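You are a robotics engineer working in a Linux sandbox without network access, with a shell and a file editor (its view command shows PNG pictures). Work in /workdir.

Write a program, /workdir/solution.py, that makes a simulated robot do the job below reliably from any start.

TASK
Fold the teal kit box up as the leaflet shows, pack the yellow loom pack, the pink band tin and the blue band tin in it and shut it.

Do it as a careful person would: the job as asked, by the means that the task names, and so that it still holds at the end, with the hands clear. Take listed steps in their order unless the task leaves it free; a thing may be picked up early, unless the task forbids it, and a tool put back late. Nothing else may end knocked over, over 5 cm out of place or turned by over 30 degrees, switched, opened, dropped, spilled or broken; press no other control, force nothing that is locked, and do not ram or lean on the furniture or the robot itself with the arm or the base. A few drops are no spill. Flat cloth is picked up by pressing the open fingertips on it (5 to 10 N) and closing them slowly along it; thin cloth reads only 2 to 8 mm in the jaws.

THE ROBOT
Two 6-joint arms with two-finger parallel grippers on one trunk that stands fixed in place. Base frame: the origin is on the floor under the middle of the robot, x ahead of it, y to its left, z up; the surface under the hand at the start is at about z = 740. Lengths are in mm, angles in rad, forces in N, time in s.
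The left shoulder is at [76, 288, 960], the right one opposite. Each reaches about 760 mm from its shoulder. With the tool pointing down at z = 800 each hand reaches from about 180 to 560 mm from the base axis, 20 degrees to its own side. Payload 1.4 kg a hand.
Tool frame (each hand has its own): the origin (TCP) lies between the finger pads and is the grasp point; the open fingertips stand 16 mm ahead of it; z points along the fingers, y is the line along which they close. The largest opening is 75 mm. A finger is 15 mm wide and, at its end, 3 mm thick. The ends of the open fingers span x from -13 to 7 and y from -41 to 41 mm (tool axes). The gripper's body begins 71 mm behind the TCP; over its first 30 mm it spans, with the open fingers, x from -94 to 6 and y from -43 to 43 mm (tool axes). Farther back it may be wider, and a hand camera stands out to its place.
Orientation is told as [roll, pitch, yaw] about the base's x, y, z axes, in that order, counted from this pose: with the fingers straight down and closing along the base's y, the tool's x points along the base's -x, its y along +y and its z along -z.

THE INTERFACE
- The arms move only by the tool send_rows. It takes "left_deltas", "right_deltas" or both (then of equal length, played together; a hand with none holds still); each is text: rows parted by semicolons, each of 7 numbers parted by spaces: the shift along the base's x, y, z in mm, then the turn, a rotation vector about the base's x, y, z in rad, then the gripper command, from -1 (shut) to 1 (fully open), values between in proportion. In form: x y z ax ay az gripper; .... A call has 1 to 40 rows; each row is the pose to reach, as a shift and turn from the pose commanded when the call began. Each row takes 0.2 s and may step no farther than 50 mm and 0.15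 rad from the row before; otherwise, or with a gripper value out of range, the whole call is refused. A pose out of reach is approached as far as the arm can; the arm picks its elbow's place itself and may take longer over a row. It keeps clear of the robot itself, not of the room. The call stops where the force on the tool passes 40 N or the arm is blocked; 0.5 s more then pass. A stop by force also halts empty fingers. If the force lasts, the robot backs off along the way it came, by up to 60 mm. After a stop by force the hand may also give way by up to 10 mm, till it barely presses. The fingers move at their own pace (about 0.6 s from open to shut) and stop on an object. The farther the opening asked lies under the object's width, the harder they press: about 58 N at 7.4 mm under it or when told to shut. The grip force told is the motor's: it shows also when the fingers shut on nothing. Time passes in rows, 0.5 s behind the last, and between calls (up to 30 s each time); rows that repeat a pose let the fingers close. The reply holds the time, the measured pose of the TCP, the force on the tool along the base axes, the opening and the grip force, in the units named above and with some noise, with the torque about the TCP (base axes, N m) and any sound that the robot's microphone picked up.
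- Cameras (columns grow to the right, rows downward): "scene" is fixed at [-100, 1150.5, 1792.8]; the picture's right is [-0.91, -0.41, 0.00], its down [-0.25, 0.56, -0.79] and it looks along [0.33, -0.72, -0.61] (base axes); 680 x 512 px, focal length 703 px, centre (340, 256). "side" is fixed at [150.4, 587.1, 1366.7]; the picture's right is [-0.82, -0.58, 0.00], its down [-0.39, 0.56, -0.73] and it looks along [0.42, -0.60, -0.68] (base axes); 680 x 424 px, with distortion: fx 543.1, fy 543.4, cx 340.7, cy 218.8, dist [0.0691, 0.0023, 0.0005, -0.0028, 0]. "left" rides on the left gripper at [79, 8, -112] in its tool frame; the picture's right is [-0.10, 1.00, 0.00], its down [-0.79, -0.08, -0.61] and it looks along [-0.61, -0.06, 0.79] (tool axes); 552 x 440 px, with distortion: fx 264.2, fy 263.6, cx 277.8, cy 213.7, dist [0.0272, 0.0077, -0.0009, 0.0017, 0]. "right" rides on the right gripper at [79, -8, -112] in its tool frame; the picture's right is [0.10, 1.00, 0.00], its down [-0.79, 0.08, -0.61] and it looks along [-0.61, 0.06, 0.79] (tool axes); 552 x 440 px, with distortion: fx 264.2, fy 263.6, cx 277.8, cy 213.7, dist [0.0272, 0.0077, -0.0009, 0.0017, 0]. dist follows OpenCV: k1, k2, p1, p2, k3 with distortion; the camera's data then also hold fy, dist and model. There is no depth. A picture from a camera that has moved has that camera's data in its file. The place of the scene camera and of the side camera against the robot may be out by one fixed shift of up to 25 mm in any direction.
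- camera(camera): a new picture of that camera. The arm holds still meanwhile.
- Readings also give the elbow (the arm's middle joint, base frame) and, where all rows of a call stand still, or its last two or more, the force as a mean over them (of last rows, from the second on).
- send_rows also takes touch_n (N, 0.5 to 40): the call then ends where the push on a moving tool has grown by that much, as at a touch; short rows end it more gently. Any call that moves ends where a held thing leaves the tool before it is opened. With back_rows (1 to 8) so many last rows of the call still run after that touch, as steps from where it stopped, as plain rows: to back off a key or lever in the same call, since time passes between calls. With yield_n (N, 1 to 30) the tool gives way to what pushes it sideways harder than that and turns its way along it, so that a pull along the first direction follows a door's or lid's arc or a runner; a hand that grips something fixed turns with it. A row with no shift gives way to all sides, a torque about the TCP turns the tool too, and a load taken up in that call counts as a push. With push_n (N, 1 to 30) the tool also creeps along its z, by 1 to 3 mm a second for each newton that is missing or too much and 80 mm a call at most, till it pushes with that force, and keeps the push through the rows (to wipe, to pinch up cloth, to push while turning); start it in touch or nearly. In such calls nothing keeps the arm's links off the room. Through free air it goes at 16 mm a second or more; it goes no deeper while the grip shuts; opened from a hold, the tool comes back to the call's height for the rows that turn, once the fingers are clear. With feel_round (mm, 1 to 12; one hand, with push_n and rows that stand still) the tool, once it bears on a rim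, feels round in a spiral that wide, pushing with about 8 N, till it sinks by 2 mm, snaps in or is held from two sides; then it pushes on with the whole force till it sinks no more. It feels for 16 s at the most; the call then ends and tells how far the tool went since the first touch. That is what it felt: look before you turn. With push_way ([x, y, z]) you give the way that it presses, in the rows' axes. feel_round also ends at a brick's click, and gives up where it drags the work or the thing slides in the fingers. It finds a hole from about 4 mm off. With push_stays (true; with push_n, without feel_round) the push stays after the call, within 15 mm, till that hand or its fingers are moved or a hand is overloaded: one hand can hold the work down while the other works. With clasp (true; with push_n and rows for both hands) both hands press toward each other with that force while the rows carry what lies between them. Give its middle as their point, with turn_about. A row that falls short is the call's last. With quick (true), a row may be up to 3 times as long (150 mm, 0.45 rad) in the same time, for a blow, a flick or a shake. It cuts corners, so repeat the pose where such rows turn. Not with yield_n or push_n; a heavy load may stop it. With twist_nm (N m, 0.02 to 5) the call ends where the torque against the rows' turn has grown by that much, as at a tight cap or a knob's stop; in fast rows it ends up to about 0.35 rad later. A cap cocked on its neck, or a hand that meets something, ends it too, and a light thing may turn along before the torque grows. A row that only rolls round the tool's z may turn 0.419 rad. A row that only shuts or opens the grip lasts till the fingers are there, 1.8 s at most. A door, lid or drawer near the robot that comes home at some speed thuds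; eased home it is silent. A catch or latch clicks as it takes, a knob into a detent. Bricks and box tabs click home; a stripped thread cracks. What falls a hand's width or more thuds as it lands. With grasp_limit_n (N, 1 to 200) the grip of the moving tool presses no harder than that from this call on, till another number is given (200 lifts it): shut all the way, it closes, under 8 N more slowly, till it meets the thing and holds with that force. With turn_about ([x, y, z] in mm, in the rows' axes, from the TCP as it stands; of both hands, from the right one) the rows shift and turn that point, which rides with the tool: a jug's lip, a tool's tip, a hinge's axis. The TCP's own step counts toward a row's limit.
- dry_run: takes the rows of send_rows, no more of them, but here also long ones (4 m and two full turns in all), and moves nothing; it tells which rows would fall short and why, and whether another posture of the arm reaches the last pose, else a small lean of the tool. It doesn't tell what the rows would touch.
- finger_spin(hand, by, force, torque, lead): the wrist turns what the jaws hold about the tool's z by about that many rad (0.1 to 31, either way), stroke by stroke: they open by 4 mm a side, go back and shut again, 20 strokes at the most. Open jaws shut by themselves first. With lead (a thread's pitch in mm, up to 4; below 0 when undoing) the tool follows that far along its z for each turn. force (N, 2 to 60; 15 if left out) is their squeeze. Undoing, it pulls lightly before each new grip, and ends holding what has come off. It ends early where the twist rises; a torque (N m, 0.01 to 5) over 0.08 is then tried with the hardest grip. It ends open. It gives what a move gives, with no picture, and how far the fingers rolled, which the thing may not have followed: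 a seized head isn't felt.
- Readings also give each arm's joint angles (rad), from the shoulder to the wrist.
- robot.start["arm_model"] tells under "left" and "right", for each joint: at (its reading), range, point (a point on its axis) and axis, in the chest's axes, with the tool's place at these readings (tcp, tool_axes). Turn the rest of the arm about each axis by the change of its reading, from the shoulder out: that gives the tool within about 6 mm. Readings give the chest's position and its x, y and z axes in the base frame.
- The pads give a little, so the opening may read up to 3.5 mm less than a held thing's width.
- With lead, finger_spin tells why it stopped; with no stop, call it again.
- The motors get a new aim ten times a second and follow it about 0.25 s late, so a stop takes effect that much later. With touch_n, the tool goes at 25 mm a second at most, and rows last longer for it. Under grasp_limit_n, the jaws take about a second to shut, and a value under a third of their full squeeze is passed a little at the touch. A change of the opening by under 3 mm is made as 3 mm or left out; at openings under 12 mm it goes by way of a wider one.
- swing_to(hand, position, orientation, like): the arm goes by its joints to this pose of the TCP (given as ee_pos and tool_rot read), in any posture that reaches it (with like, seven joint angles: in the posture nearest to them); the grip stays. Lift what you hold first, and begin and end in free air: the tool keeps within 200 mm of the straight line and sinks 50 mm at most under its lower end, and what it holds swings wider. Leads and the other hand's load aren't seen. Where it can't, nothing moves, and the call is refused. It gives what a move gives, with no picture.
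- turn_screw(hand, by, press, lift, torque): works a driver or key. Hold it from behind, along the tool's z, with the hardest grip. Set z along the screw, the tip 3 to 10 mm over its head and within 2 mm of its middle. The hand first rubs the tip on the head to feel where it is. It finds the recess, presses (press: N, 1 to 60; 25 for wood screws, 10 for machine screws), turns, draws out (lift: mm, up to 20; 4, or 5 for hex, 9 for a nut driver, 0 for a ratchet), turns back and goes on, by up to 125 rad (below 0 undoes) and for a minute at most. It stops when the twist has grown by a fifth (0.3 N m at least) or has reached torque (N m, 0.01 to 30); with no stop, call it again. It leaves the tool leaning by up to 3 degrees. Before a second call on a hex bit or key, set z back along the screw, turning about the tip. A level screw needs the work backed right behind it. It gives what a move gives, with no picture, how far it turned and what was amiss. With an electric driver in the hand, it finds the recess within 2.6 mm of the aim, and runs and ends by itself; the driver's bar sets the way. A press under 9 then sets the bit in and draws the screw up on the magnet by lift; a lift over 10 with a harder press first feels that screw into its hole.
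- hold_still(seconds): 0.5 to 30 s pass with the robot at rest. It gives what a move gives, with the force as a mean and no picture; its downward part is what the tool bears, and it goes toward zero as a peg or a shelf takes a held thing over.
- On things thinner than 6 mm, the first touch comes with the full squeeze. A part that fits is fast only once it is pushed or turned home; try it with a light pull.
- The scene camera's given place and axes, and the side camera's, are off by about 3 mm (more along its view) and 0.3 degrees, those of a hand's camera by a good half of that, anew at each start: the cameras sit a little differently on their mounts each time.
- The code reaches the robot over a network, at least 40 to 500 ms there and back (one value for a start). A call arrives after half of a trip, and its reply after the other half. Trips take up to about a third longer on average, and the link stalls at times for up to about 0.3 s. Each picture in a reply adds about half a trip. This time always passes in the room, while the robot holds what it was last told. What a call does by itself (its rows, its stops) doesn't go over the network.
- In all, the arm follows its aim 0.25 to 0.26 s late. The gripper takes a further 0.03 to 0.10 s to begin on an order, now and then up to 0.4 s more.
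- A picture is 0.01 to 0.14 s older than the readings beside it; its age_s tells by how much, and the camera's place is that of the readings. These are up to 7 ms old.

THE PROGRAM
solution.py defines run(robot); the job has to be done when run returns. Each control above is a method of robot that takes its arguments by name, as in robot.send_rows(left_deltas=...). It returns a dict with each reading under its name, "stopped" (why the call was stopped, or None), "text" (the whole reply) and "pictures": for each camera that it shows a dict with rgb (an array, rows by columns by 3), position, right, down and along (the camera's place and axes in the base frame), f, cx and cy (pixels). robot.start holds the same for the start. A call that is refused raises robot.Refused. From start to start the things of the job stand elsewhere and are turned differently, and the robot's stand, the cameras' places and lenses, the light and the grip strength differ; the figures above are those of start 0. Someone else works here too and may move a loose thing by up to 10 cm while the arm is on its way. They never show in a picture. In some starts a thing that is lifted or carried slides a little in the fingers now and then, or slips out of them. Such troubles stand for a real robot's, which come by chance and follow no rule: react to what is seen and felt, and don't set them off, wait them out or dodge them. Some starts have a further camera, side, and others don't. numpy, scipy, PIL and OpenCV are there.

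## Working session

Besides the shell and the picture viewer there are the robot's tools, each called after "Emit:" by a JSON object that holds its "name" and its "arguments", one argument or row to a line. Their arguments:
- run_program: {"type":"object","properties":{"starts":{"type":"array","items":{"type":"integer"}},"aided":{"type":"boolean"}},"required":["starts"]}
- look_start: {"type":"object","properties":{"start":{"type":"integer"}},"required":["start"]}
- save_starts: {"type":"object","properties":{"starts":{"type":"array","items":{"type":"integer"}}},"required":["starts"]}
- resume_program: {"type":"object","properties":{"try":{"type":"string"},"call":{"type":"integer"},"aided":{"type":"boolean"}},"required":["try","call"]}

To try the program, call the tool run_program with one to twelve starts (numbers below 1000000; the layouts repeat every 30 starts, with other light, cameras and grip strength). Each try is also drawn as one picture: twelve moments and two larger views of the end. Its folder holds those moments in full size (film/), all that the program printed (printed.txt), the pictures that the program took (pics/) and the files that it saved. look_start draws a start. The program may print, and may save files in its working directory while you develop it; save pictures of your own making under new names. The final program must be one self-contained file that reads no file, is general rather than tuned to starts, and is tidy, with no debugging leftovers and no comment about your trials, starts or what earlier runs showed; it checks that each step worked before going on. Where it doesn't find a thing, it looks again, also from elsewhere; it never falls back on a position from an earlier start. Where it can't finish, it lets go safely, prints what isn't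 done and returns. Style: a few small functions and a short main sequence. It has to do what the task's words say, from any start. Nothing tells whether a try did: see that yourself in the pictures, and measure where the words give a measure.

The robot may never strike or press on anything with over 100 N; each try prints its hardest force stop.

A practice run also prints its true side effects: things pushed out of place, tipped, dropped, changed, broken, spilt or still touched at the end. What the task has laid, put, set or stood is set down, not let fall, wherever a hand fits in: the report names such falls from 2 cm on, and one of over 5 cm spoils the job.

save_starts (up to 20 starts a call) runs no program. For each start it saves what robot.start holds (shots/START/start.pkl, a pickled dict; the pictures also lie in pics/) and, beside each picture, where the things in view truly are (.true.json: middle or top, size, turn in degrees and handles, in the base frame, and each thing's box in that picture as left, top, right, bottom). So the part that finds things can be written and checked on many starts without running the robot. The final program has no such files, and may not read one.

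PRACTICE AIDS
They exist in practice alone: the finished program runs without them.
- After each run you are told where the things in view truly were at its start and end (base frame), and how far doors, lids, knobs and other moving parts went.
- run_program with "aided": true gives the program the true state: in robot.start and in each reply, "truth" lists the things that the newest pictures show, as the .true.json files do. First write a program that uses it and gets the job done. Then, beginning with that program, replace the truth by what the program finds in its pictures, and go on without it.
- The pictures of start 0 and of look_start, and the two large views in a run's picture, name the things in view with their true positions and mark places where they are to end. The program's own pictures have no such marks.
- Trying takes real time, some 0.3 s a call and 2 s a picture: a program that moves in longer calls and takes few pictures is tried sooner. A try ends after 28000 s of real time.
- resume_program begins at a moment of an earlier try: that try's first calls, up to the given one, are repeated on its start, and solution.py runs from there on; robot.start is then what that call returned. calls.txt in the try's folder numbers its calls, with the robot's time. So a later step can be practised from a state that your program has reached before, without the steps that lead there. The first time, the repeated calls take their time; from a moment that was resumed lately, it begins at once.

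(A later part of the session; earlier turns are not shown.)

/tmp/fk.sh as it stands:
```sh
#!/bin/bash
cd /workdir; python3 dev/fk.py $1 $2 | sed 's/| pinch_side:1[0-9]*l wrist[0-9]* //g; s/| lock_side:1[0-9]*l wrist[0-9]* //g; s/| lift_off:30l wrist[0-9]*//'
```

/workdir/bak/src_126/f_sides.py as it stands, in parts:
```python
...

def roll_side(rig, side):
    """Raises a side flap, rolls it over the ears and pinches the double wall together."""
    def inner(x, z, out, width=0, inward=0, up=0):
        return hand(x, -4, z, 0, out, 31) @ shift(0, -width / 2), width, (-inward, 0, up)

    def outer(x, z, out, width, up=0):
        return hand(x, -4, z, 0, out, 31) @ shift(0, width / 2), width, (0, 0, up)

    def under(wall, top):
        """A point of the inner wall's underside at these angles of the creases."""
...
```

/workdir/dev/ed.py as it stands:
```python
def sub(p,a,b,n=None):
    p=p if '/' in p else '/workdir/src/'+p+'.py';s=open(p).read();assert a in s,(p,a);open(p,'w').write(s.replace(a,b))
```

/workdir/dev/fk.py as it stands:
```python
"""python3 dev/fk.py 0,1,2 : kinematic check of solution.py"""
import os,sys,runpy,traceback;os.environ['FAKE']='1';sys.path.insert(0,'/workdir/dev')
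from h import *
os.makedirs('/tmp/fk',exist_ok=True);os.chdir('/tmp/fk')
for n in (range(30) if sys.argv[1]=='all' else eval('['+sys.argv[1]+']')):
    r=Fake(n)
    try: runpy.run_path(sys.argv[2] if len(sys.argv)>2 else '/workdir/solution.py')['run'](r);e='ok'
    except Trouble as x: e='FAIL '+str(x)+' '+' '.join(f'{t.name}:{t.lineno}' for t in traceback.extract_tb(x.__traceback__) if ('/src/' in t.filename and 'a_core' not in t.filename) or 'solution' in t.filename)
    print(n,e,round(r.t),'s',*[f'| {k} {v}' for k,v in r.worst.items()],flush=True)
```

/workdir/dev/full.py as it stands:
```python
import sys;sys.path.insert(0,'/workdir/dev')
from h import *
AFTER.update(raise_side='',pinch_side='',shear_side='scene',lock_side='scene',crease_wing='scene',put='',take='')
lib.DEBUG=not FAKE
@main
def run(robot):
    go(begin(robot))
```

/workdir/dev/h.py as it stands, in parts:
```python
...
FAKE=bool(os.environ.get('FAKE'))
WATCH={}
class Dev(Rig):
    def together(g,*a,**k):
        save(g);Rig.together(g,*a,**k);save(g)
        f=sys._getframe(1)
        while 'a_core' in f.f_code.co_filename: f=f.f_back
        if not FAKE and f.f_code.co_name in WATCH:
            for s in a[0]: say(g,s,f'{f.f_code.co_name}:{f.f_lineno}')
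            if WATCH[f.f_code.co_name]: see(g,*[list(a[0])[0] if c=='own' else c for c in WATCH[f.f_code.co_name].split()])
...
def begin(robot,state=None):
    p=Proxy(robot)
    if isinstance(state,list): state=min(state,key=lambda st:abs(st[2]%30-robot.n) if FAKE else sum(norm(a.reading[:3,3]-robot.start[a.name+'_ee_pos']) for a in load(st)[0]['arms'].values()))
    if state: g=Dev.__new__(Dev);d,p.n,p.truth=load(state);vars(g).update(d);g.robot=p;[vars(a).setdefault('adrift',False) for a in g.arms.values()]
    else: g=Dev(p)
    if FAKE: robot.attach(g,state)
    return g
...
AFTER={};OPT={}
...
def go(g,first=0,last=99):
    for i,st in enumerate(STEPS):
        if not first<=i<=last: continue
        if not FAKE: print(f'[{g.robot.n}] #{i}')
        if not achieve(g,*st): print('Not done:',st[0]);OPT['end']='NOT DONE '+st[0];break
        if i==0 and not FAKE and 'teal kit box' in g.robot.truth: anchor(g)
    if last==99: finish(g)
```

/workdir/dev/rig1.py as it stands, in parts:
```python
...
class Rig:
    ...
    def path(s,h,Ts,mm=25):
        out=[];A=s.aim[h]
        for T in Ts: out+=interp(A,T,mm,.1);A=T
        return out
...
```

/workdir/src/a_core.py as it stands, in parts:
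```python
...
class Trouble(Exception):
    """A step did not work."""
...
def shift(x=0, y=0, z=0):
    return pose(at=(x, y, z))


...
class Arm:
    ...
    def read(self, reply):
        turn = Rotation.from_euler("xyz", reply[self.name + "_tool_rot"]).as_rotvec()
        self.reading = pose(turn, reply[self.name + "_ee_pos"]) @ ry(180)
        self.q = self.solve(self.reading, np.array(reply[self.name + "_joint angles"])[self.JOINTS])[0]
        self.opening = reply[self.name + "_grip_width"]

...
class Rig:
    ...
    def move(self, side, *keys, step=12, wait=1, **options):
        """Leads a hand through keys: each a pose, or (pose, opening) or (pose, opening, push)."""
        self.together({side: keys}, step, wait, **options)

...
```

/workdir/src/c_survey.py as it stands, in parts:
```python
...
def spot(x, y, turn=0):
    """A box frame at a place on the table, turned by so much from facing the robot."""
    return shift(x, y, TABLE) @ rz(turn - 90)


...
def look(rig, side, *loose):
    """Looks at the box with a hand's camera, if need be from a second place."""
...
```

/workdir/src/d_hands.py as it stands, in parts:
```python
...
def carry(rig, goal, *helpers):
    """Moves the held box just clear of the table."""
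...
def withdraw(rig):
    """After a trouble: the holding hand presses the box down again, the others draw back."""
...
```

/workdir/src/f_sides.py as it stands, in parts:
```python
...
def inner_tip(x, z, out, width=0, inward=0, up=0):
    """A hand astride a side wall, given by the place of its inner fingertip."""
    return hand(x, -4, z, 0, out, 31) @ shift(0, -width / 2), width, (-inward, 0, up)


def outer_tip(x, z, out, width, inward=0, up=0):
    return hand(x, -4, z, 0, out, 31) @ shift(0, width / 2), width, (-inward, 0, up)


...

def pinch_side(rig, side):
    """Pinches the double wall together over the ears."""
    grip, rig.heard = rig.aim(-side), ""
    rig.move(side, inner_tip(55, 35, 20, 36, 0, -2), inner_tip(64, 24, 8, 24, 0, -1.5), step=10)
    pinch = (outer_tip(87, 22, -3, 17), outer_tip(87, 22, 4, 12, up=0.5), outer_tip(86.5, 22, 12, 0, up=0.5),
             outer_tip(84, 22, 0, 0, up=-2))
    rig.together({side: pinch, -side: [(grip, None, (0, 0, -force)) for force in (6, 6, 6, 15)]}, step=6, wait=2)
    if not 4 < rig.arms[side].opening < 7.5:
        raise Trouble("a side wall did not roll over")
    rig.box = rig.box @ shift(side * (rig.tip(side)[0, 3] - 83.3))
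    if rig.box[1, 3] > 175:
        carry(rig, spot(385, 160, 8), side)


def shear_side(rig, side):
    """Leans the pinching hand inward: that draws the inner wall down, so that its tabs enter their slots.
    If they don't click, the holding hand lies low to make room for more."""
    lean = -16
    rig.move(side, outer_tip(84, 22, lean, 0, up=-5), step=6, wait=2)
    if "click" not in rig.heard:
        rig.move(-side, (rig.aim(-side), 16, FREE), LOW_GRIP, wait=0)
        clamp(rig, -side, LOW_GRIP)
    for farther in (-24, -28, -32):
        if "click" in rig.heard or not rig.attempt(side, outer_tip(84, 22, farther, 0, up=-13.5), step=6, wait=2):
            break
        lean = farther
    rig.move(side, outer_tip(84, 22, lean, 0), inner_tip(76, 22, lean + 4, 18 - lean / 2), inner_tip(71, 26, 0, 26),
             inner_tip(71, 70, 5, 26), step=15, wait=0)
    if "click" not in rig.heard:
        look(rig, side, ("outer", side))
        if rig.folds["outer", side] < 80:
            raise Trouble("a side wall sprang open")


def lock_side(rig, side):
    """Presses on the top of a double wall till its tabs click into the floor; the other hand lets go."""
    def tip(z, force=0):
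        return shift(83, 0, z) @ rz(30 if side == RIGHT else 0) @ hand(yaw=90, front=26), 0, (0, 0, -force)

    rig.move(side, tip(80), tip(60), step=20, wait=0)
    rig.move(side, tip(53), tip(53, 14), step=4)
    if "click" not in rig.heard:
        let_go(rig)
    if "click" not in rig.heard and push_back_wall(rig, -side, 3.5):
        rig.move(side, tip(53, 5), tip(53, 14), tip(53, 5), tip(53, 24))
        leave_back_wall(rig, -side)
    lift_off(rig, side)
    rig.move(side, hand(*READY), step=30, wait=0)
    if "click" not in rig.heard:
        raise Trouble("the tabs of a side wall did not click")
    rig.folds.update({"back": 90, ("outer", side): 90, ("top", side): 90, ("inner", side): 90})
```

```bash
cd /workdir && cut -c1-200 runs/158_start401/log.txt
```

```text
--- rest 8
open at [79.3 -7.1 19.3] lean -3 w 13.9 G 0.0 box [-1.  0.  0.] bw=81.9 row=89.5 rwt=59.5 riw=110.8
 at [78.8 -5.6 22.1] lean 8 w 13.9 G 0.2 box [-1.  0.  0.] bw=81.9 row=89.3 rwt=58.1 riw=109.1
 at [81.5 -6.3 22.3] lean 7 w 8.3 G 55.3 box [-0.  0.  1.] bw=81.9 row=89.8 rwt=62.3 riw=115.3
 at [83.4 -6.9 21.7] lean 3 w 6.4 G 45.1 box [ 2. -0.  1.] bw=81.9 row=89.8 rwt=66.7 riw=113.4
 at [82.7 -7.7 20.9] lean 0 w 5.6 G 41.4 box [2. 1. 0.] bw=82.0 row=89.9 rwt=67.3 riw=112.8
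 at [82.2 -6.1 25.3] lean -13 w 10.5 G 55.0 box [-0.  2.  2.] bw=82.4 row=90.6 rwt=78.0 riw=102.5
--- rest 13
open at [80.3 -7.1 17.9] lean -3 w 14.1 G 0.1 box [-0.  2.  0.] bw=82.5 row=89.4 rwt=63.0 riw=107.9
 at [78.5 -5.5 22.9] lean 13 w 17.2 G 0.3 box [-0.  2.  0.] bw=82.4 row=88.8 rwt=59.7 riw=102.1
 at [81.8 -6.4 23. ] lean 12 w 11.1 G 55.1 box [2. 2. 1.] bw=82.4 row=89.5 rwt=61.7 riw=111.2
 at [83.3 -6.9 21.9] lean 5 w 7.6 G 39.5 box [2. 2. 1.] bw=82.4 row=89.6 rwt=72.5 riw=107.6
 at [83.4 -7.2 21.5] lean -0 w 5.6 G 55.0 box [2. 2. 0.] bw=82.5 row=90.0 rwt=74.6 riw=105.8
 at [82.5 -5.6 26.5] lean -13 w 10.2 G 54.9 box [1. 4. 3.] bw=82.8 row=90.6 rwt=85.9 riw=94.7
--- rest 18
open at [80.4 -7.5 17.6] lean -3 w 14.1 G 0.8 box [-0.  3.  0.] bw=83.0 row=89.2 rwt=69.5 riw=102.1
 at [77.5 -5.2 24.2] lean 18 w 19.7 G 0.4 box [-0.  3.  0.] bw=83.0 row=88.4 rwt=62.3 riw=94.6
 at [80.2 -5.3 24.2] lean 17 w 13.4 G 54.9 box [1. 4. 1.] bw=83.0 row=89.0 rwt=65.7 riw=102.8
 at [83.1 -6.  23.4] lean 8 w 8.5 G 55.0 box [2. 4. 1.] bw=83.0 row=89.4 rwt=74.7 riw=102.8
 at [83.5 -6.7 22.5] lean -0 w 5.7 G 40.7 box [2. 4. 0.] bw=83.1 row=90.0 rwt=74.3 riw=106.1
   ! 360 heard: click
 at [82.7 -5.5 25.8] lean -13 w 10.5 G 52.0 box [0. 5. 2.] bw=83.2 row=90.5 rwt=87.3 riw=93.3
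```

```bash
cd /workdir && cp bak/src_151/{d_hands,y_main,f_sides}.py src/ && python3 - <<'E'
import sys,re;sys.path.insert(0,'dev')
from ed import sub
s=open('src/f_sides.py').read()
a=s.index('def pinch_side');b=s.index('def lock_side')
s=s[:a]+'''def pinch_side(rig, side):
    """Pinches the double wall over the ears and turns the hand from outward to inward, which draws the inner wall down.
    The fingers shut at rest: shut fingers that still turned outward would draw it up."""
    def lead(hold_down, *keys):
        rig.together({side: keys, -side: [(rig.aim(-side), None, (0, 0, -hold_down))] * len(keys)}, step=6, wait=2)

    lead(6, outer_tip(87, 22, -3, 17), outer_tip(87, 22, 15, 19, up=0.5))
    rig.move(side, outer_tip(86.5, 22, 15, 0, up=0.5), wait=2)
    lead(15, outer_tip(84, 22, 0, 0, up=-2))
    if not 4 < rig.arms[side].opening < 7.5:
        raise Trouble("a side wall did not roll over")
    rig.box = rig.box @ shift(side * (rig.tip(side)[0, 3] - 83.3))
    if rig.box[1, 3] > 175:
        carry(rig, spot(385, 160, 8), side)
    rig.move(side, outer_tip(84, 22, -16, 0, up=-5), step=6, wait=2)


def roll_side(rig, side):
    """Rolls the inner wall down over the ears till its tabs enter their slots."""
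    rig.heard = ""
    rig.move(side, inner_tip(55, 35, 20, 36, 0, -2), inner_tip(64, 24, 8, 24, 0, -1.5), step=10)
    for _ in range(3):
        if "click" not in rig.heard:
            pinch_side(rig, side)
    rig.move(side, outer_tip(84, 22, -16, 0), inner_tip(76, 22, -12, 26), inner_tip(71, 26, 0, 26), inner_tip(71, 70, 5, 26),
             step=15, wait=0)
    if "click" not in rig.heard:
        look(rig, side, ("outer", side))
        if rig.folds["outer", side] < 80:
            raise Trouble("a side wall sprang open")


'''+s[b:]
open('src/f_sides.py','w').write(s)
sub('y_main','    pinch_side(rig, side)\n','    roll_side(rig, side)\n')
E
sed -i "s/pinch_side='',shear_side='scene'/pinch_side='scene'/" dev/full.py; cat dev/full.py
cat > solution.py <<'E'
import sys;sys.path.insert(0,'/workdir/dev')
from h import *
AFTER.update(raise_side='',pinch_side='scene',lock_side='scene',raise_side_again='')
WATCH.update(pinch_side='scene',lead='')
lib.DEBUG=not FAKE
@main
def run(robot):
    g=begin(robot,(153,307,401));g.heard=''
    if not FAKE:
        for a in g.arms.values(): a.read(robot.start)
    g.move(RIGHT,outer_tip(84, 22, -16, 0), inner_tip(76, 22, -12, 26), inner_tip(71, 26, 0, 26), inner_tip(71, 70, 5, 26),step=15, wait=0)
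    look(g,RIGHT,('outer',RIGHT))
    withdraw(g)
    go(g,5,6)
E
python3 dev/fk.py 11; /tmp/fk.sh 5,21 /workdir/dev/full.py
```

```text
import sys;sys.path.insert(0,'/workdir/dev')
from h import *
AFTER.update(raise_side='',pinch_side='scene',lock_side='scene',crease_wing='scene',put='',take='')
lib.DEBUG=not FAKE
@main
def run(robot):
    go(begin(robot))
11 ok 138 s | roll_side:113l wrist42 | lock_side:126l wrist65 | lock_side:127l wrist60 | lift_off:30l wrist60
5 ok 650 s | roll_side:113l wrist36 
Trying to fold and lock the right side: the right hand cannot reach far enough
   at make_side:67 roll_side:113
21 ok 693 s | roll_side:113l wrist43 
```

```bash
cd /workdir && python3 - <<'E'
import sys;sys.path.insert(0,'dev')
from ed import sub
sub('f_sides','''        if "click" not in rig.heard:
            pinch_side(rig, side)
''','''        pinch_side(rig, side)
        if "click" in rig.heard:
            break
''')
E
(python3 dev/fk.py 21,14,26 /workdir/dev/full.py > /tmp/a1.txt &  python3 dev/fk.py 5,15,27 /workdir/dev/full.py > /tmp/a2.txt; wait); cat /tmp/a1.txt /tmp/a2.txt
```

```text
21 ok 669 s | pinch_side:103l wrist43 | roll_side:114l wrist43 | lock_side:127l wrist65 | lock_side:128l wrist60 | lift_off:30l wrist60
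14 ok 679 s | pinch_side:103l wrist37 | roll_side:114l wrist37 | lock_side:127l wrist60 | lock_side:128l wrist55 | lift_off:30l wrist55
26 ok 680 s | pinch_side:103l wrist37 | roll_side:114l wrist37 | lock_side:127l wrist60 | lock_side:128l wrist55 | lift_off:30l wrist55
5 ok 664 s | pinch_side:103l wrist37 | roll_side:114l wrist37 | lock_side:127l wrist60 | lock_side:128l wrist55 | lift_off:30l wrist55
15 ok 682 s | pinch_side:103l wrist37 | roll_side:114l wrist37 | lock_side:127l wrist60 | lock_side:128l wrist55 | lift_off:30l wrist55
27 ok 699 s | pinch_side:103l wrist37 | roll_side:114l wrist37 | lock_side:127l wrist60 | lock_side:128l wrist55 | lift_off:30l wrist55
```

Emit:
{"name": "resume_program", "arguments": {
  "try": "152_start401",
  "call": 279,
  "aided": true
}}

```text
start 401: the program ran to its end; ended at 687 s after 306 calls; force stops 0; side effects: kit box front is still touched; kit box left side is still touched; kit box left inner is still touched; kit box left dust is still touched; picture: runs/159_start401/film.png
truly, at the start (base frame, mm): teal kit box middle [436.0, 145.0, 741.0], turned -78.0 degrees; yellow loom pack middle [427.0, -85.0, 760.0], turned 16.0 degrees; teal kit box inside top [439.0, 146.0, 742.0], turned -78.0 degrees; pink band tin middle [468.0, -229.0, 758.0], turned 16.0 degrees; blue band tin middle [447.0, -157.0, 759.0], turned 16.0 degrees; teal kit box front wall middle [362.0, 129.0, 741.0], turned to 0.0 degrees (shut 90.0, open 0.0); teal kit box left front ear middle [340.0, 232.0, 741.0], turned to -0.0 degrees (shut 90.0, open 0.0); teal kit box right front ear middle [385.0, 26.0, 741.0], turned to -0.0 degrees (shut 90.0, open 0.0); teal kit box left outer wall middle [412.0, 253.0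, 741.0], turned to -0.0 degrees (shut 90.0, open 0.0); teal kit box right outer wall middle [459.0, 36.0, 741.0], turned to 0.0 degrees (shut 90.0, open 0.0); teal kit box left wall top middle [406.0, 280.0, 741.0], turned to -0.0 degrees (shut 90.0, open 0.0); teal kit box right wall top middle [465.0, 10.0, 741.0], turned to -0.1 degrees (shut 90.0, open 0.0); teal kit box left inner wall middle [400.0, 306.0, 741.0], turned to -0.0 degrees (shut 90.0, open 0.0); teal kit box back wall middle [510.0, 161.0, 741.0], turned to -0.0 degrees (shut 90.0, open 0.0); teal kit box right inner wall middle [471.0, -16.0, 741.0], turned to -0.0 degrees (shut 90.0, open 0.0); teal kit box left back ear middle [486.0, 264.0, 741.0], turned to 0.0 degrees (shut 90.0, open 0.0)
truly, at the end (base frame, mm): teal kit box middle [391.0, 83.0, 741.0], turned -91.0 degrees; yellow loom pack middle [425.0, -85.0, 758.0], turned 16.0 degrees; teal kit box inside top [395.0, 83.0, 742.0], turned -91.0 degrees; pink band tin middle [467.0, -229.0, 757.0], turned 16.0 degrees; blue band tin middle [446.0, -157.0, 757.0], turned 16.0 degrees; teal kit box left wall top middle [391.0, 166.0, 791.0], turned to 79.3 degrees (shut 90.0, open 0.0); teal kit box left inner wall middle [391.0, 160.0, 768.0], turned to 91.2 degrees (shut 90.0, open 0.0); teal kit box left outer wall middle [391.0, 169.0, 766.0], turned to 90.2 degrees (shut 90.0, open 0.0); teal kit box left front ear middle [362.0, 167.0, 764.0], turned to 89.6 degrees (shut 90.0, open 0.0); teal kit box left back ear middle [421.0, 166.0, 765.0], turned to 89.6 degrees (shut 90.0, open 0.0); teal kit box right wall top middle [390.0, -1.0, 791.0], turned to 87.6 degrees (shut 90.0, open 0.0); teal kit box right inner wall middle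 [390.0, 2.0, 767.0], turned to 91.6 degrees (shut 90.0, open 0.0); teal kit box right outer wall middle [390.0, -3.0, 766.0], turned to 89.4 degrees (shut 90.0, open 0.0); teal kit box front wall middle [339.0, 84.0, 766.0], turned to 89.9 degrees (shut 90.0, open 0.0); teal kit box right back ear middle [419.0, -1.0, 765.0], turned to 89.4 degrees (shut 90.0, open 0.0); teal kit box left lid wing middle [436.0, 147.0, 843.0], turned to 136.7 degrees (shut 90.0, open 0.0)
truly, parts that move: teal kit box front wall turns from 90 (shut) to 0 (open) degrees: 0 at the start, 0 to 90.1 on the way, 89.9 at the end; teal kit box left front ear turns from 90 (shut) to 0 (open) degrees: -0 at the start, -0 to 172 on the way, 89.6 at the end; teal kit box right front ear turns from 90 (shut) to 0 (open) degrees: -0 at the start, -0 to 91 on the way, 89.4 at the end; teal kit box left outer wall turns from 90 (shut) to 0 (open) degrees: -0 at the start, -0 to 90.2 on the way, 90.2 at the end; teal kit box right outer wall turns from 90 (shut) to 0 (open) degrees: 0 at the start, 0 to 90.5 on the way, 89.4 at the end; teal kit box left wall top turns from 90 (shut) to 0 (open) degrees: -0 at the start, -0 to 100.4 on the way, 79.3 at the end; teal kit box right wall top turns from 90 (shut) to 0 (open) degrees: -0.1 at the start, -0.1 to 91 on the way, 87.6 at the end; teal kit box left inner wall turns from 90 (shut) to 0 (open) degrees: -0 at the start, -0 to 91.2 on the way, 91.2 at the end
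NOT DONE fold and lock the left side
Trying to fold and lock the left side: a side wall did not roll over
at make_side:67 roll_side:111 pinch_side:99
Trying to fold and lock the left side: a side wall did not roll over
at make_side:67 roll_side:111 pinch_side:99
Trying to fold and lock the left side: a side wall did not roll over
at make_side:67 roll_side:111 pinch_side:99
Trying to fold and lock the left side: a side wall did not roll over
at make_side:67 roll_side:111 pinch_side:99
```

```bash
cd /workdir && cut -c1-200 runs/159_start401/log.txt
```

```text
agreeing 169 {'row': 48} [312] box [ 5. -2.  0.] 0 tilt 0 bw=82 fw=89 lbe=-12 lfe=34 llw=38 rfe=89 riw=69
[318] #5
agreeing 167 {} [323] box [ 5. -1.  0.] -1 tilt 0 bw=82 fw=89 lbe=-12 lfe=34 llw=38 riw=69
[329] > raise_side_again 1
[335] > pinch_side 1
[337] lead:93 r aim [77.8 -4.  24.5] at [81.5 -5.5 21.6] F [-0.  -0.2  0.9] w 19.2
[337] lead:93 l aim [ 43.  -56.9  37. ] at [ 43.2 -55.1  35.5] F [ 1.3 -0.8 -3.3] w 1.4
[339] pinch_side:96 r aim [86.5 -4.  22. ] at [86.1 -5.9 21.8] F [-1.6  0.3 -0.9] w 11.6
[340] box [ 7. -2.  1.] -1 tilt 1 bw=88 fw=89 lfe=34 rbe=89 rfe=89 riw=115 row=90 rwt=57
[342] lead:93 r aim [84. -4. 22.] at [88.  -7.5 20.2] F [-0.1  0.3 -2. ] w 5.5
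[342] lead:93 l aim [ 43.  -56.9  37. ] at [ 42.9 -54.4  34.1] F [  2.3  -1.  -10.9] w 1.4
[344] pinch_side:103 r aim [84. -4. 22.] at [82.5 -3.9 27.2] F [ 1.   1.2 -4. ] w 9.8
[345] box [2. 1. 4.] 0 tilt 3 bw=88 fw=89 lfe=34 low=3 rbe=90 rfe=90 riw=104 row=90 rwt=77
[346] box [2. 1. 4.] 0 tilt 3 bw=88 fw=89 lfe=34 low=3 rbe=90 rfe=90 riw=104 row=90 rwt=77
[346] > pinch_side 1
[348] lead:93 r aim [77.8 -4.  24.5] at [78.1 -4.6 22.9] F [ 0.7 -0.4  1.3] w 17.2
[348] lead:93 l aim [ 47.7 -56.9  37. ] at [ 47.8 -54.4  35. ] F [ 1.7 -1.1 -2.7] w 1.4
[350] pinch_side:96 r aim [86.5 -4.  22. ] at [83.1 -5.  22.9] F [-0.5 -0.1 -0.1] w 11.9
[351] box [ 3. -1.  2.] -1 tilt 1 bw=88 fw=89 lfe=34 rbe=89 rfe=89 riw=109 row=89 rwt=62
[353] lead:93 r aim [84. -4. 22.] at [85.  -6.5 21.6] F [ 0.1  0.6 -2.2] w 6.2
[353] lead:93 l aim [ 47.7 -56.9  37. ] at [ 46.6 -54.7  33.9] F [ 3.2 -1.  -9.6] w 1.4
[355] pinch_side:103 r aim [84. -4. 22.] at [84.1 -6.6 22.9] F [ 0.9  1.1 -3.1] w 11.1
[356] box [2. 0. 1.] -1 tilt 1 bw=88 fw=88 lfe=34 rbe=90 rfe=90 riw=99 row=90 rwt=82
[357] box [2. 0. 1.] -1 tilt 1 bw=88 fw=88 lfe=34 rbe=90 rfe=90 riw=99 row=90 rwt=82
[357] > pinch_side 1
[359] lead:93 r aim [77.8 -4.  24.5] at [78.7 -5.3 22.1] F [ 0.  -0.1  1.2] w 17.6
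[359] lead:93 l aim [ 49.4 -56.9  37. ] at [ 47.9 -53.9  35.1] F [ 2.8 -1.3 -1.5] w 1.4
[361] pinch_side:96 r aim [86.5 -4.  22. ] at [83.5 -6.2 22. ] F [-1.   0.1 -0.3] w 12.0
[362] box [ 4. -1.  2.] -1 tilt 1 bw=88 fw=88 lfe=34 rbe=89 rfe=89 riw=107 row=89 rwt=64
[364] lead:93 r aim [84. -4. 22.] at [85.2 -7.6 20.1] F [ 0.4  0.3 -1.7] w 5.9
[364] lead:93 l aim [ 49.4 -56.9  37. ] at [ 47.  -54.3  33.8] F [ 3.9 -1.3 -9.3] w 1.4
   ! 366 heard: click
[366] pinch_side:103 r aim [84. -4. 22.] at [81.8 -5.1 28. ] F [ 1.3  1.5 -4.2] w 9.4
[367] box [1. 1. 4.] 0 tilt 3 bw=88 fw=88 lfe=34 low=3 rbe=90 rfe=90 riw=90 row=90 rwt=91
[368] box [1. 1. 4.] 0 tilt 3 bw=88 fw=88 lfe=34 low=3 rbe=90 rfe=90 riw=90 row=90 rwt=91
[370] > lock_side 1
[379] box [-0.  0.  0.] -1 tilt 0 bw=88 fw=88 lbe=-12 lfe=34 llw=38 rwt=88
[379] #6
agreeing 267 {} [386] box [ 1. -2.  0.] 1 tilt 0 lbe=-12 lfe=34 llw=38 rfe=89 rwt=88
agreeing 248 {} [399] box [ 2. -0.  0.] 0 tilt 0 bw=88 fw=90 llw=38 rbe=89 rfe=89 riw=92 row=89 rwt=88
agreeing 211 {'lbe': 76} [412] box [ 1. -0.  0.] 0 tilt 0 bw=88 fw=90 l=-3 llw=62 rbe=89 rfe=89 riw=92 row=89 rwt=88
[418] > raise_side -1
[432] > pinch_side -1
[434] lead:93 l aim [77.8 -4.  24.5] at [75.9 -4.3 24.7] F [ 0.4 -0.4  1.7] w 18.3
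[434] lead:93 r aim [ 46.9 -49.6  38. ] at [ 49.4 -49.2  36.9] F [-1.1  0.2 -6.6] w 1.4
[436] pinch_side:96 l aim [86.5 -4.  22. ] at [78.3 -4.2 24.1] F [ 1.5 -1.   3. ] w 12.7
[437] box [4. 4. 0.] -1 tilt 0 fw=90 lbe=89 lfe=89 liw=71 llw=93 low=89 lwt=94 rfe=89 riw=92 row=89 rwt=88
[439] lead:93 l aim [84. -4. 22.] at [77.3 -5.3 25. ] F [ 1.  2. -5.] w 11.9
[439] lead:93 r aim [ 46.9 -49.6  38. ] at [ 51.9 -51.   34.4] F [ -1.2   0.1 -15. ] w 1.4
Trying to fold and lock the left side: a side wall did not roll over
   at make_side:67 roll_side:111 pinch_side:99
agreeing 237 {'low': 67} [454] box [4. 1. 0.] 1 tilt 0 l=-3 liw=45 llw=79 lwt=63 rfe=89 riw=92 row=89 rwt=88
agreeing 203 {} [471] box [1. 0. 0.] 0 tilt 0 l=-3 lfe=89 liw=45 llw=79 low=62 lwt=63 rfe=89 riw=92 rwt=88
agreeing 234 {} [484] box [5. 1. 0.] 1 tilt 0 bw=88 fw=90 l=-3 llw=78 rbe=89 rfe=89 riw=92 row=89 rwt=88
[484] > raise_side_again -1
[490] > pinch_side -1
[492] lead:93 l aim [77.8 -4.  24.5] at [75.1 -5.8 23.5] F [ 0.9 -1.   3.3] w 17.4
[492] lead:93 r aim [ 50.2 -52.1  38. ] at [ 51.1 -51.   37.8] F [-0.2 -0.2 -6. ] w 1.4
[494] pinch_side:96 l aim [86.5 -4.  22. ] at [77.3 -5.5 23.2] F [ 1.6 -1.1  4.1] w 12.7
[495] box [5. 1. 0.] 1 tilt 0 fw=90 lbe=89 lfe=89 liw=75 llw=95 low=89 lwt=91 rfe=89 riw=92 row=89 rwt=88
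[497] lead:93 l aim [84. -4. 22.] at [75.9 -6.2 24.2] F [ 1.1  1.8 -4.2] w 11.8
[497] lead:93 r aim [ 50.2 -52.1  38. ] at [ 53.5 -52.3  35.2] F [ -0.1  -0.3 -14.6] w 1.4
Trying to fold and lock the left side: a side wall did not roll over
   at make_side:67 roll_side:111 pinch_side:99
agreeing 240 {'low': 65} [512] box [5. 1. 0.] 0 tilt 0 l=-3 liw=48 llw=79 lwt=61 rfe=89 riw=92 row=89 rwt=88
agreeing 195 {} [529] box [2. 1. 0.] -1 tilt 0 l=-3 lfe=89 liw=48 llw=79 low=61 lwt=61 rfe=89 riw=92 rwt=88
agreeing 239 {} [542] box [5. 0. 0.] 1 tilt 0 bw=88 fw=90 l=-3 liw=48 llw=79 rbe=89 rfe=89 riw=92 row=89 rwt=88
[542] > raise_side_again -1
[548] > pinch_side -1
[550] lead:93 l aim [77.8 -4.  24.5] at [74.9 -5.6 24.4] F [ 0.5 -0.5  2.3] w 18.3
[550] lead:93 r aim [ 49.7 -52.5  38. ] at [ 51.4 -51.4  36.9] F [-0.3 -0.2 -6. ] w 1.4
[552] pinch_side:96 l aim [86.5 -4.  22. ] at [77.7 -5.8 24.3] F [ 1.1 -0.7  2.4] w 12.5
[553] box [5. 1. 0.] 0 tilt 0 fw=90 lbe=89 lfe=89 liw=78 llw=95 low=89 lwt=89 rfe=89 riw=92 row=89 rwt=88
[555] lead:93 l aim [84. -4. 22.] at [76.7 -6.4 24.5] F [ 1.4  1.7 -4.6] w 11.3
[555] lead:93 r aim [ 49.7 -52.5  38. ] at [ 53.8 -53.   34.5] F [ -0.4  -0.2 -14.5] w 1.4
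Trying to fold and lock the left side: a side wall did not roll over
   at make_side:67 roll_side:111 pinch_side:99
agreeing 246 {'low': 65} [570] box [4. 1. 0.] 0 tilt 0 l=-3 liw=48 llw=79 lwt=60 rfe=89 riw=92 row=89 rwt=88
agreeing 204 {} [587] box [1. 1. 0.] 0 tilt 0 l=-3 lfe=89 liw=48 llw=79 low=61 lwt=60 rfe=89 riw=92 rwt=88
agreeing 231 {} [600] box [5. 0. 0.] 1 tilt 0 bw=88 fw=90 l=-3 llw=79 rbe=89 rfe=89 riw=92 row=89 rwt=88
[600] > raise_side_again -1
[606] > pinch_side -1
[608] lead:93 l aim [77.8 -4.  24.5] at [75.2 -5.7 23.5] F [ 1.  -0.6  2.5] w 20.0
[608] lead:93 r aim [ 48.1 -52.1  38. ] at [ 50.2 -51.4  36.3] F [-0.2 -0.3 -5.9] w 1.4
[610] pinch_side:96 l aim [86.5 -4.  22. ] at [77.3 -5.2 23.3] F [ 1.5 -1.1  4.1] w 12.5
[611] box [5. 0. 0.] 0 tilt 0 fw=90 lbe=89 lfe=89 liw=79 llw=95 low=89 lwt=89 rfe=89 riw=92 row=89 rwt=88
[613] lead:93 l aim [84. -4. 22.] at [77.1 -5.7 23.9] F [ 1.2  1.8 -3.9] w 10.1
[613] lead:93 r aim [ 48.1 -52.1  38. ] at [ 52.7 -52.4  34. ] F [ -0.4  -0.3 -14.6] w 1.4
Trying to fold and lock the left side: a side wall did not roll over
   at make_side:67 roll_side:111 pinch_side:99
Not done: fold and lock the left side
```

```bash
cd /workdir && for f in runs/151_*/log.txt; do sed -n '/#6/,/#7/p' $f | grep -o "llw=[0-9-]*\|> [a-z_]*" | tr '\n' ' '; echo; done; ls runs/159_start401/pics | grep png | tail -32 | tr '\n' ' '; cat dev/pm.py
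```

```text
llw=36 llw=36 llw=60 > raise_side > pinch_side llw=83 > lock_side llw=83 
llw=39 llw=39 llw=68 > raise_side > pinch_side llw=88 > lock_side llw=88 
llw=39 llw=39 llw=61 > raise_side > pinch_side llw=84 > lock_side llw=84 
llw=41 llw=41 llw=72 > raise_side > pinch_side llw=86 > lock_side llw=86 
llw=37 llw=37 llw=70 > raise_side > pinch_side llw=81 > lock_side llw=81 
llw=39 llw=39 llw=61 > raise_side > pinch_side llw=84 > lock_side llw=84 
llw=36 llw=36 llw=65 > raise_side > pinch_side llw=83 > lock_side llw=83 
llw=35 llw=35 llw=66 > raise_side > pinch_side llw=84 > lock_side llw=84 
llw=37 llw=37 llw=60 > raise_side > pinch_side llw=81 > lock_side llw=81 
llw=7 llw=7 llw=4 > raise_side > pinch_side llw=4 > lock_side llw=4 
llw=33 llw=33 llw=62 > raise_side > pinch_side llw=83 > lock_side llw=83 
llw=36 llw=36 llw=65 > raise_side > pinch_side llw=85 > lock_side llw=85 
323_right.png 335_right.png 353_scene.png 358_scene.png 359_scene.png 364_scene.png 369_scene.png 370_scene.png 375_scene.png 380_scene.png 381_scene.png 392_scene.png 399_right.png 413_left.png 426_left.png 453_scene.png 470_left.png 488_right.png 501_left.png 513_scene.png 530_left.png 548_right.png 561_left.png 573_scene.png 590_left.png 608_right.png 621_left.png 632_scene.png """python3 dev/pm.py run:start:call ... : the picture of that camera call (or the next one); run:start:fN a film frame"""
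import sys,os;sys.path.insert(0,'/workdir/dev')
from util import *
ims=[]
for a in sys.argv[1:]:
    r,s,n=a.split(':');d=glob.glob(f'/workdir/runs/{r}_start{s}')[0]
    if n[0]=='f':
        im=cv2.imread(sorted(glob.glob(d+'/film/*.png'))[int(n[1:])])[:,:,::-1];ims.append(cv2.resize(im,(int(340*im.shape[1]/im.shape[0]),340),interpolation=cv2.INTER_AREA));continue
    fs=[f for f in sorted(glob.glob(d+'/pics/*.png'),key=lambda f:int(f.split('/')[-1].split('_')[0])) if not f.split('/')[-1].startswith('000')]
    calls=[int(l.split()[0].rstrip(':.')) for l in open(d+'/calls.txt') if 'camera' in l]
    calls=calls[-len(fs):];fs=fs[-len(calls):]
    i=[i for i,c in enumerate(calls) if c>=int(n)];i=i[0] if i else -1;f=fs[i];p=loadpic(f);im=p['rgb']
    if p['f']<300: im=im[::-1,::-1][100:].copy()
    else:
        c=proj(p,camT(p),np.array(eval(os.environ.get('C','[390,130,790.]'))));dd=np.linalg.norm(p['position']-[345,20,770]);r_=int(p['f']/dd*float(os.environ.get('R',290)))
        im=cv2.resize(cv2.getRectSubPix(im,(2*r_,int(2*r_*340/552)),tuple(map(float,c))),(552,340),interpolation=cv2.INTER_CUBIC)
    cv2.putText(im,f'{s} {calls[i]}',(3,14),0,.5,(255,255,0),1);ims.append(im)
montage(ims,min(3,len(ims)),'/workdir/pics/a.png',float(os.environ.get('F',.75)))
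```

View /workdir/runs/159_start401/film.png

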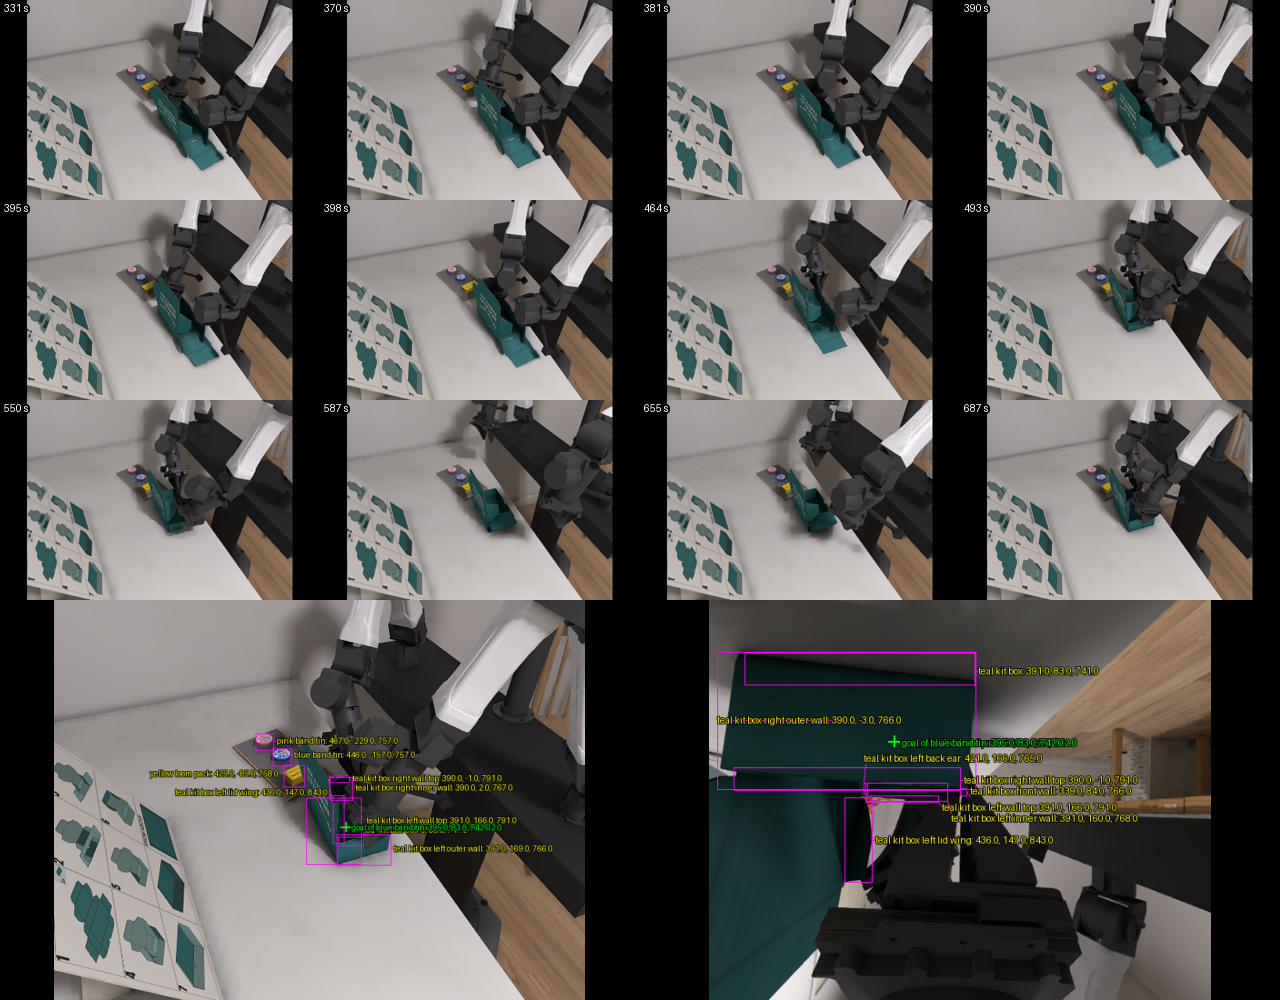

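```bash
cd /workdir && cp bak/src_151/{d_hands,y_main,f_sides}.py src/ && python3 - <<'E'
import sys,re;sys.path.insert(0,'dev')
from ed import sub
s=open('src/f_sides.py').read()
a=s.index('def pinch_side');b=s.index('def lock_side')
s=s[:a]+'''def pinch_side(rig, side):
    """Pinches the double wall together over the ears. The hand turns outward as it shuts, which lifts the tabs over the floor."""
    grip, rig.heard = rig.aim(-side), ""
    rig.move(side, inner_tip(55, 35, 20, 36, 0, -2), inner_tip(64, 24, 8, 24, 0, -1.5), step=10)
    pinch = (outer_tip(87, 22, -3, 17), outer_tip(87, 22, 4, 12, up=0.5), outer_tip(86.5, 22, 12, 0, up=0.5),
             outer_tip(84, 22, 0, 0, up=-2))
    rig.together({side: pinch, -side: [(grip, None, (0, 0, -force)) for force in (6, 6, 6, 15)]}, step=6, wait=2)
    if not 4 < rig.arms[side].opening < 7.5:
        raise Trouble("a side wall did not roll over")
    rig.box = rig.box @ shift(side * (rig.tip(side)[0, 3] - 83.3))
    if rig.box[1, 3] > 175:
        carry(rig, spot(385, 160, 8), side)


def shear_side(rig, side):
    """Turns the pinching hand inward, which draws the inner wall's tabs down into their slots.
    Till they click, it turns back with open fingers and takes a new hold, like a ratchet."""
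    inward = outer_tip(84, 22, -16, 0, up=-5)
    rig.move(side, inward, step=6, wait=2)
    for _ in range(3):
        if "click" in rig.heard:
            break
        rig.move(side, outer_tip(87, 22, -3, 17), outer_tip(87, 22, 15, 19, up=0.5), step=6, wait=2)
        rig.move(side, outer_tip(86.5, 22, 15, 0, up=0.5), wait=2)
        rig.move(side, outer_tip(84, 22, 0, 0, up=-2), inward, step=6, wait=2)
    rig.move(side, outer_tip(84, 22, -16, 0), inner_tip(76, 22, -12, 26), inner_tip(71, 26, 0, 26), inner_tip(71, 70, 5, 26),
             step=15, wait=0)
    if "click" not in rig.heard:
        look(rig, side, ("outer", side))
        if rig.folds["outer", side] < 80:
            raise Trouble("a side wall sprang open")


'''+s[b:]
open('src/f_sides.py','w').write(s)
sub('y_main','    pinch_side(rig, side)\n','    pinch_side(rig, side)\n    shear_side(rig, side)\n')
E
sed -i "s/pinch_side='scene'/pinch_side='',shear_side='scene'/" dev/full.py
cat > solution.py <<'E'
import sys;sys.path.insert(0,'/workdir/dev')
from h import *
AFTER.update(raise_side='',pinch_side='scene',shear_side='scene',lock_side='scene',raise_side_again='')
WATCH.update(shear_side='scene')
lib.DEBUG=not FAKE
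@main
def run(robot):
    g=begin(robot,(153,307,401));g.heard=''
    if not FAKE:
        for a in g.arms.values(): a.read(robot.start)
    shear_side(g,RIGHT);lock_side(g,RIGHT)
    go(g,6)
E
(python3 dev/fk.py 11 > /tmp/a1.txt; CLICK=no python3 dev/fk.py 11 >> /tmp/a1.txt) &  python3 dev/fk.py 21 /workdir/dev/full.py > /tmp/a2.txt; wait; cat /tmp/a1.txt /tmp/a2.txt
```

```text
11 ok 373 s | shear_side:107l wrist42 | shear_side:114l wrist42 | lock_side:127l wrist66 | lock_side:128l wrist61 | lift_off:30l wrist61
11 FAIL a side wall sprang open run:11 shear_side:119 25 s
21 ok 664 s | shear_side:107l wrist43 | shear_side:114l wrist43 | lock_side:127l wrist65 | lock_side:128l wrist60 | lift_off:30l wrist60
```

Emit:
{"name": "resume_program", "arguments": {
  "try": "152_start401",
  "call": 279,
  "aided": true
}}

```text
start 401: the program ran to its end; ended at 770 s after 352 calls; force stops 0; side effects: none; picture: runs/160_start401/film.png
truly, at the start (base frame, mm): teal kit box middle [436.0, 145.0, 741.0], turned -78.0 degrees; yellow loom pack middle [427.0, -85.0, 760.0], turned 16.0 degrees; teal kit box inside top [439.0, 146.0, 742.0], turned -78.0 degrees; pink band tin middle [468.0, -229.0, 758.0], turned 16.0 degrees; blue band tin middle [447.0, -157.0, 759.0], turned 16.0 degrees; teal kit box front wall middle [362.0, 129.0, 741.0], turned to 0.0 degrees (shut 90.0, open 0.0); teal kit box left front ear middle [340.0, 232.0, 741.0], turned to -0.0 degrees (shut 90.0, open 0.0); teal kit box right front ear middle [385.0, 26.0, 741.0], turned to -0.0 degrees (shut 90.0, open 0.0); teal kit box left outer wall middle [412.0, 253.0, 741.0], turned to -0.0 degrees (shut 90.0, open 0.0); teal kit box right outer wall middle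 [459.0, 36.0, 741.0], turned to 0.0 degrees (shut 90.0, open 0.0); teal kit box left wall top middle [406.0, 280.0, 741.0], turned to -0.0 degrees (shut 90.0, open 0.0); teal kit box right wall top middle [465.0, 10.0, 741.0], turned to -0.1 degrees (shut 90.0, open 0.0); teal kit box left inner wall middle [400.0, 306.0, 741.0], turned to -0.0 degrees (shut 90.0, open 0.0); teal kit box back wall middle [510.0, 161.0, 741.0], turned to -0.0 degrees (shut 90.0, open 0.0); teal kit box right inner wall middle [471.0, -16.0, 741.0], turned to -0.0 degrees (shut 90.0, open 0.0); teal kit box left back ear middle [486.0, 264.0, 741.0], turned to 0.0 degrees (shut 90.0, open 0.0)
truly, at the end (base frame, mm): teal kit box middle [396.0, 78.0, 741.0], turned -93.0 degrees; yellow loom pack middle [393.0, 76.0, 752.0], turned -1.0 degrees; teal kit box inside top [400.0, 78.0, 742.0], turned -93.0 degrees; pink band tin middle [392.0, 123.0, 751.0], turned 135.0 degrees; blue band tin middle [391.0, 35.0, 751.0], turned 119.0 degrees; party goods board middle [446.0, -157.0, 744.0], turned 16.0 degrees; teal kit box right wall top middle [392.0, -6.0, 791.0], turned to 88.1 degrees (shut 90.0, open 0.0); teal kit box left wall top middle [400.0, 161.0, 791.0], turned to 95.1 degrees (shut 90.0, open 0.0); teal kit box left front ear middle [371.0, 163.0, 765.0], turned to 89.4 degrees (shut 90.0, open 0.0); teal kit box right outer wall middle [391.0, -8.0, 766.0], turned to 89.5 degrees (shut 90.0, open 0.0); teal kit box left outer wall middle [400.0, 164.0, 766.0], turned to 89.5 degrees (shut 90.0, open 0.0); teal kit box right inner wall middle [392.0, -3.0, 767.0], turned to 91.1 degrees (shut 90.0, open 0.0); teal kit box left inner wall middle [400.0, 159.0, 766.0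], turned to 84.1 degrees (shut 90.0, open 0.0); teal kit box left lid wing middle [399.0, 154.0, 771.0], turned to 93.1 degrees (shut 90.0, open 0.0); teal kit box right lid wing middle [391.0, 1.0, 771.0], turned to 93.3 degrees (shut 90.0, open 0.0); teal kit box left back ear middle [429.0, 160.0, 764.0], turned to 89.5 degrees (shut 90.0, open 0.0)
truly, parts that move: teal kit box front wall turns from 90 (shut) to 0 (open) degrees: 0 at the start, 0 to 90.5 on the way, 89.4 at the end; teal kit box left front ear turns from 90 (shut) to 0 (open) degrees: -0 at the start, -0 to 172 on the way, 89.4 at the end; teal kit box right front ear turns from 90 (shut) to 0 (open) degrees: -0 at the start, -0 to 90 on the way, 89.4 at the end; teal kit box left outer wall turns from 90 (shut) to 0 (open) degrees: -0 at the start, -0 to 90.5 on the way, 89.5 at the end; teal kit box right outer wall turns from 90 (shut) to 0 (open) degrees: 0 at the start, 0 to 90.6 on the way, 89.5 at the end; teal kit box left wall top turns from 90 (shut) to 0 (open) degrees: -0 at the start, -0 to 100.5 on the way, 95.1 at the end; teal kit box right wall top turns from 90 (shut) to 0 (open) degrees: -0.1 at the start, -0.1 to 88.3 on the way, 88.1 at the end; teal kit box left inner wall turns from 90 (shut) to 0 (open) degrees: -0 at the start, -0 to 102.5 on the way, 84.1 at the end
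finished
```

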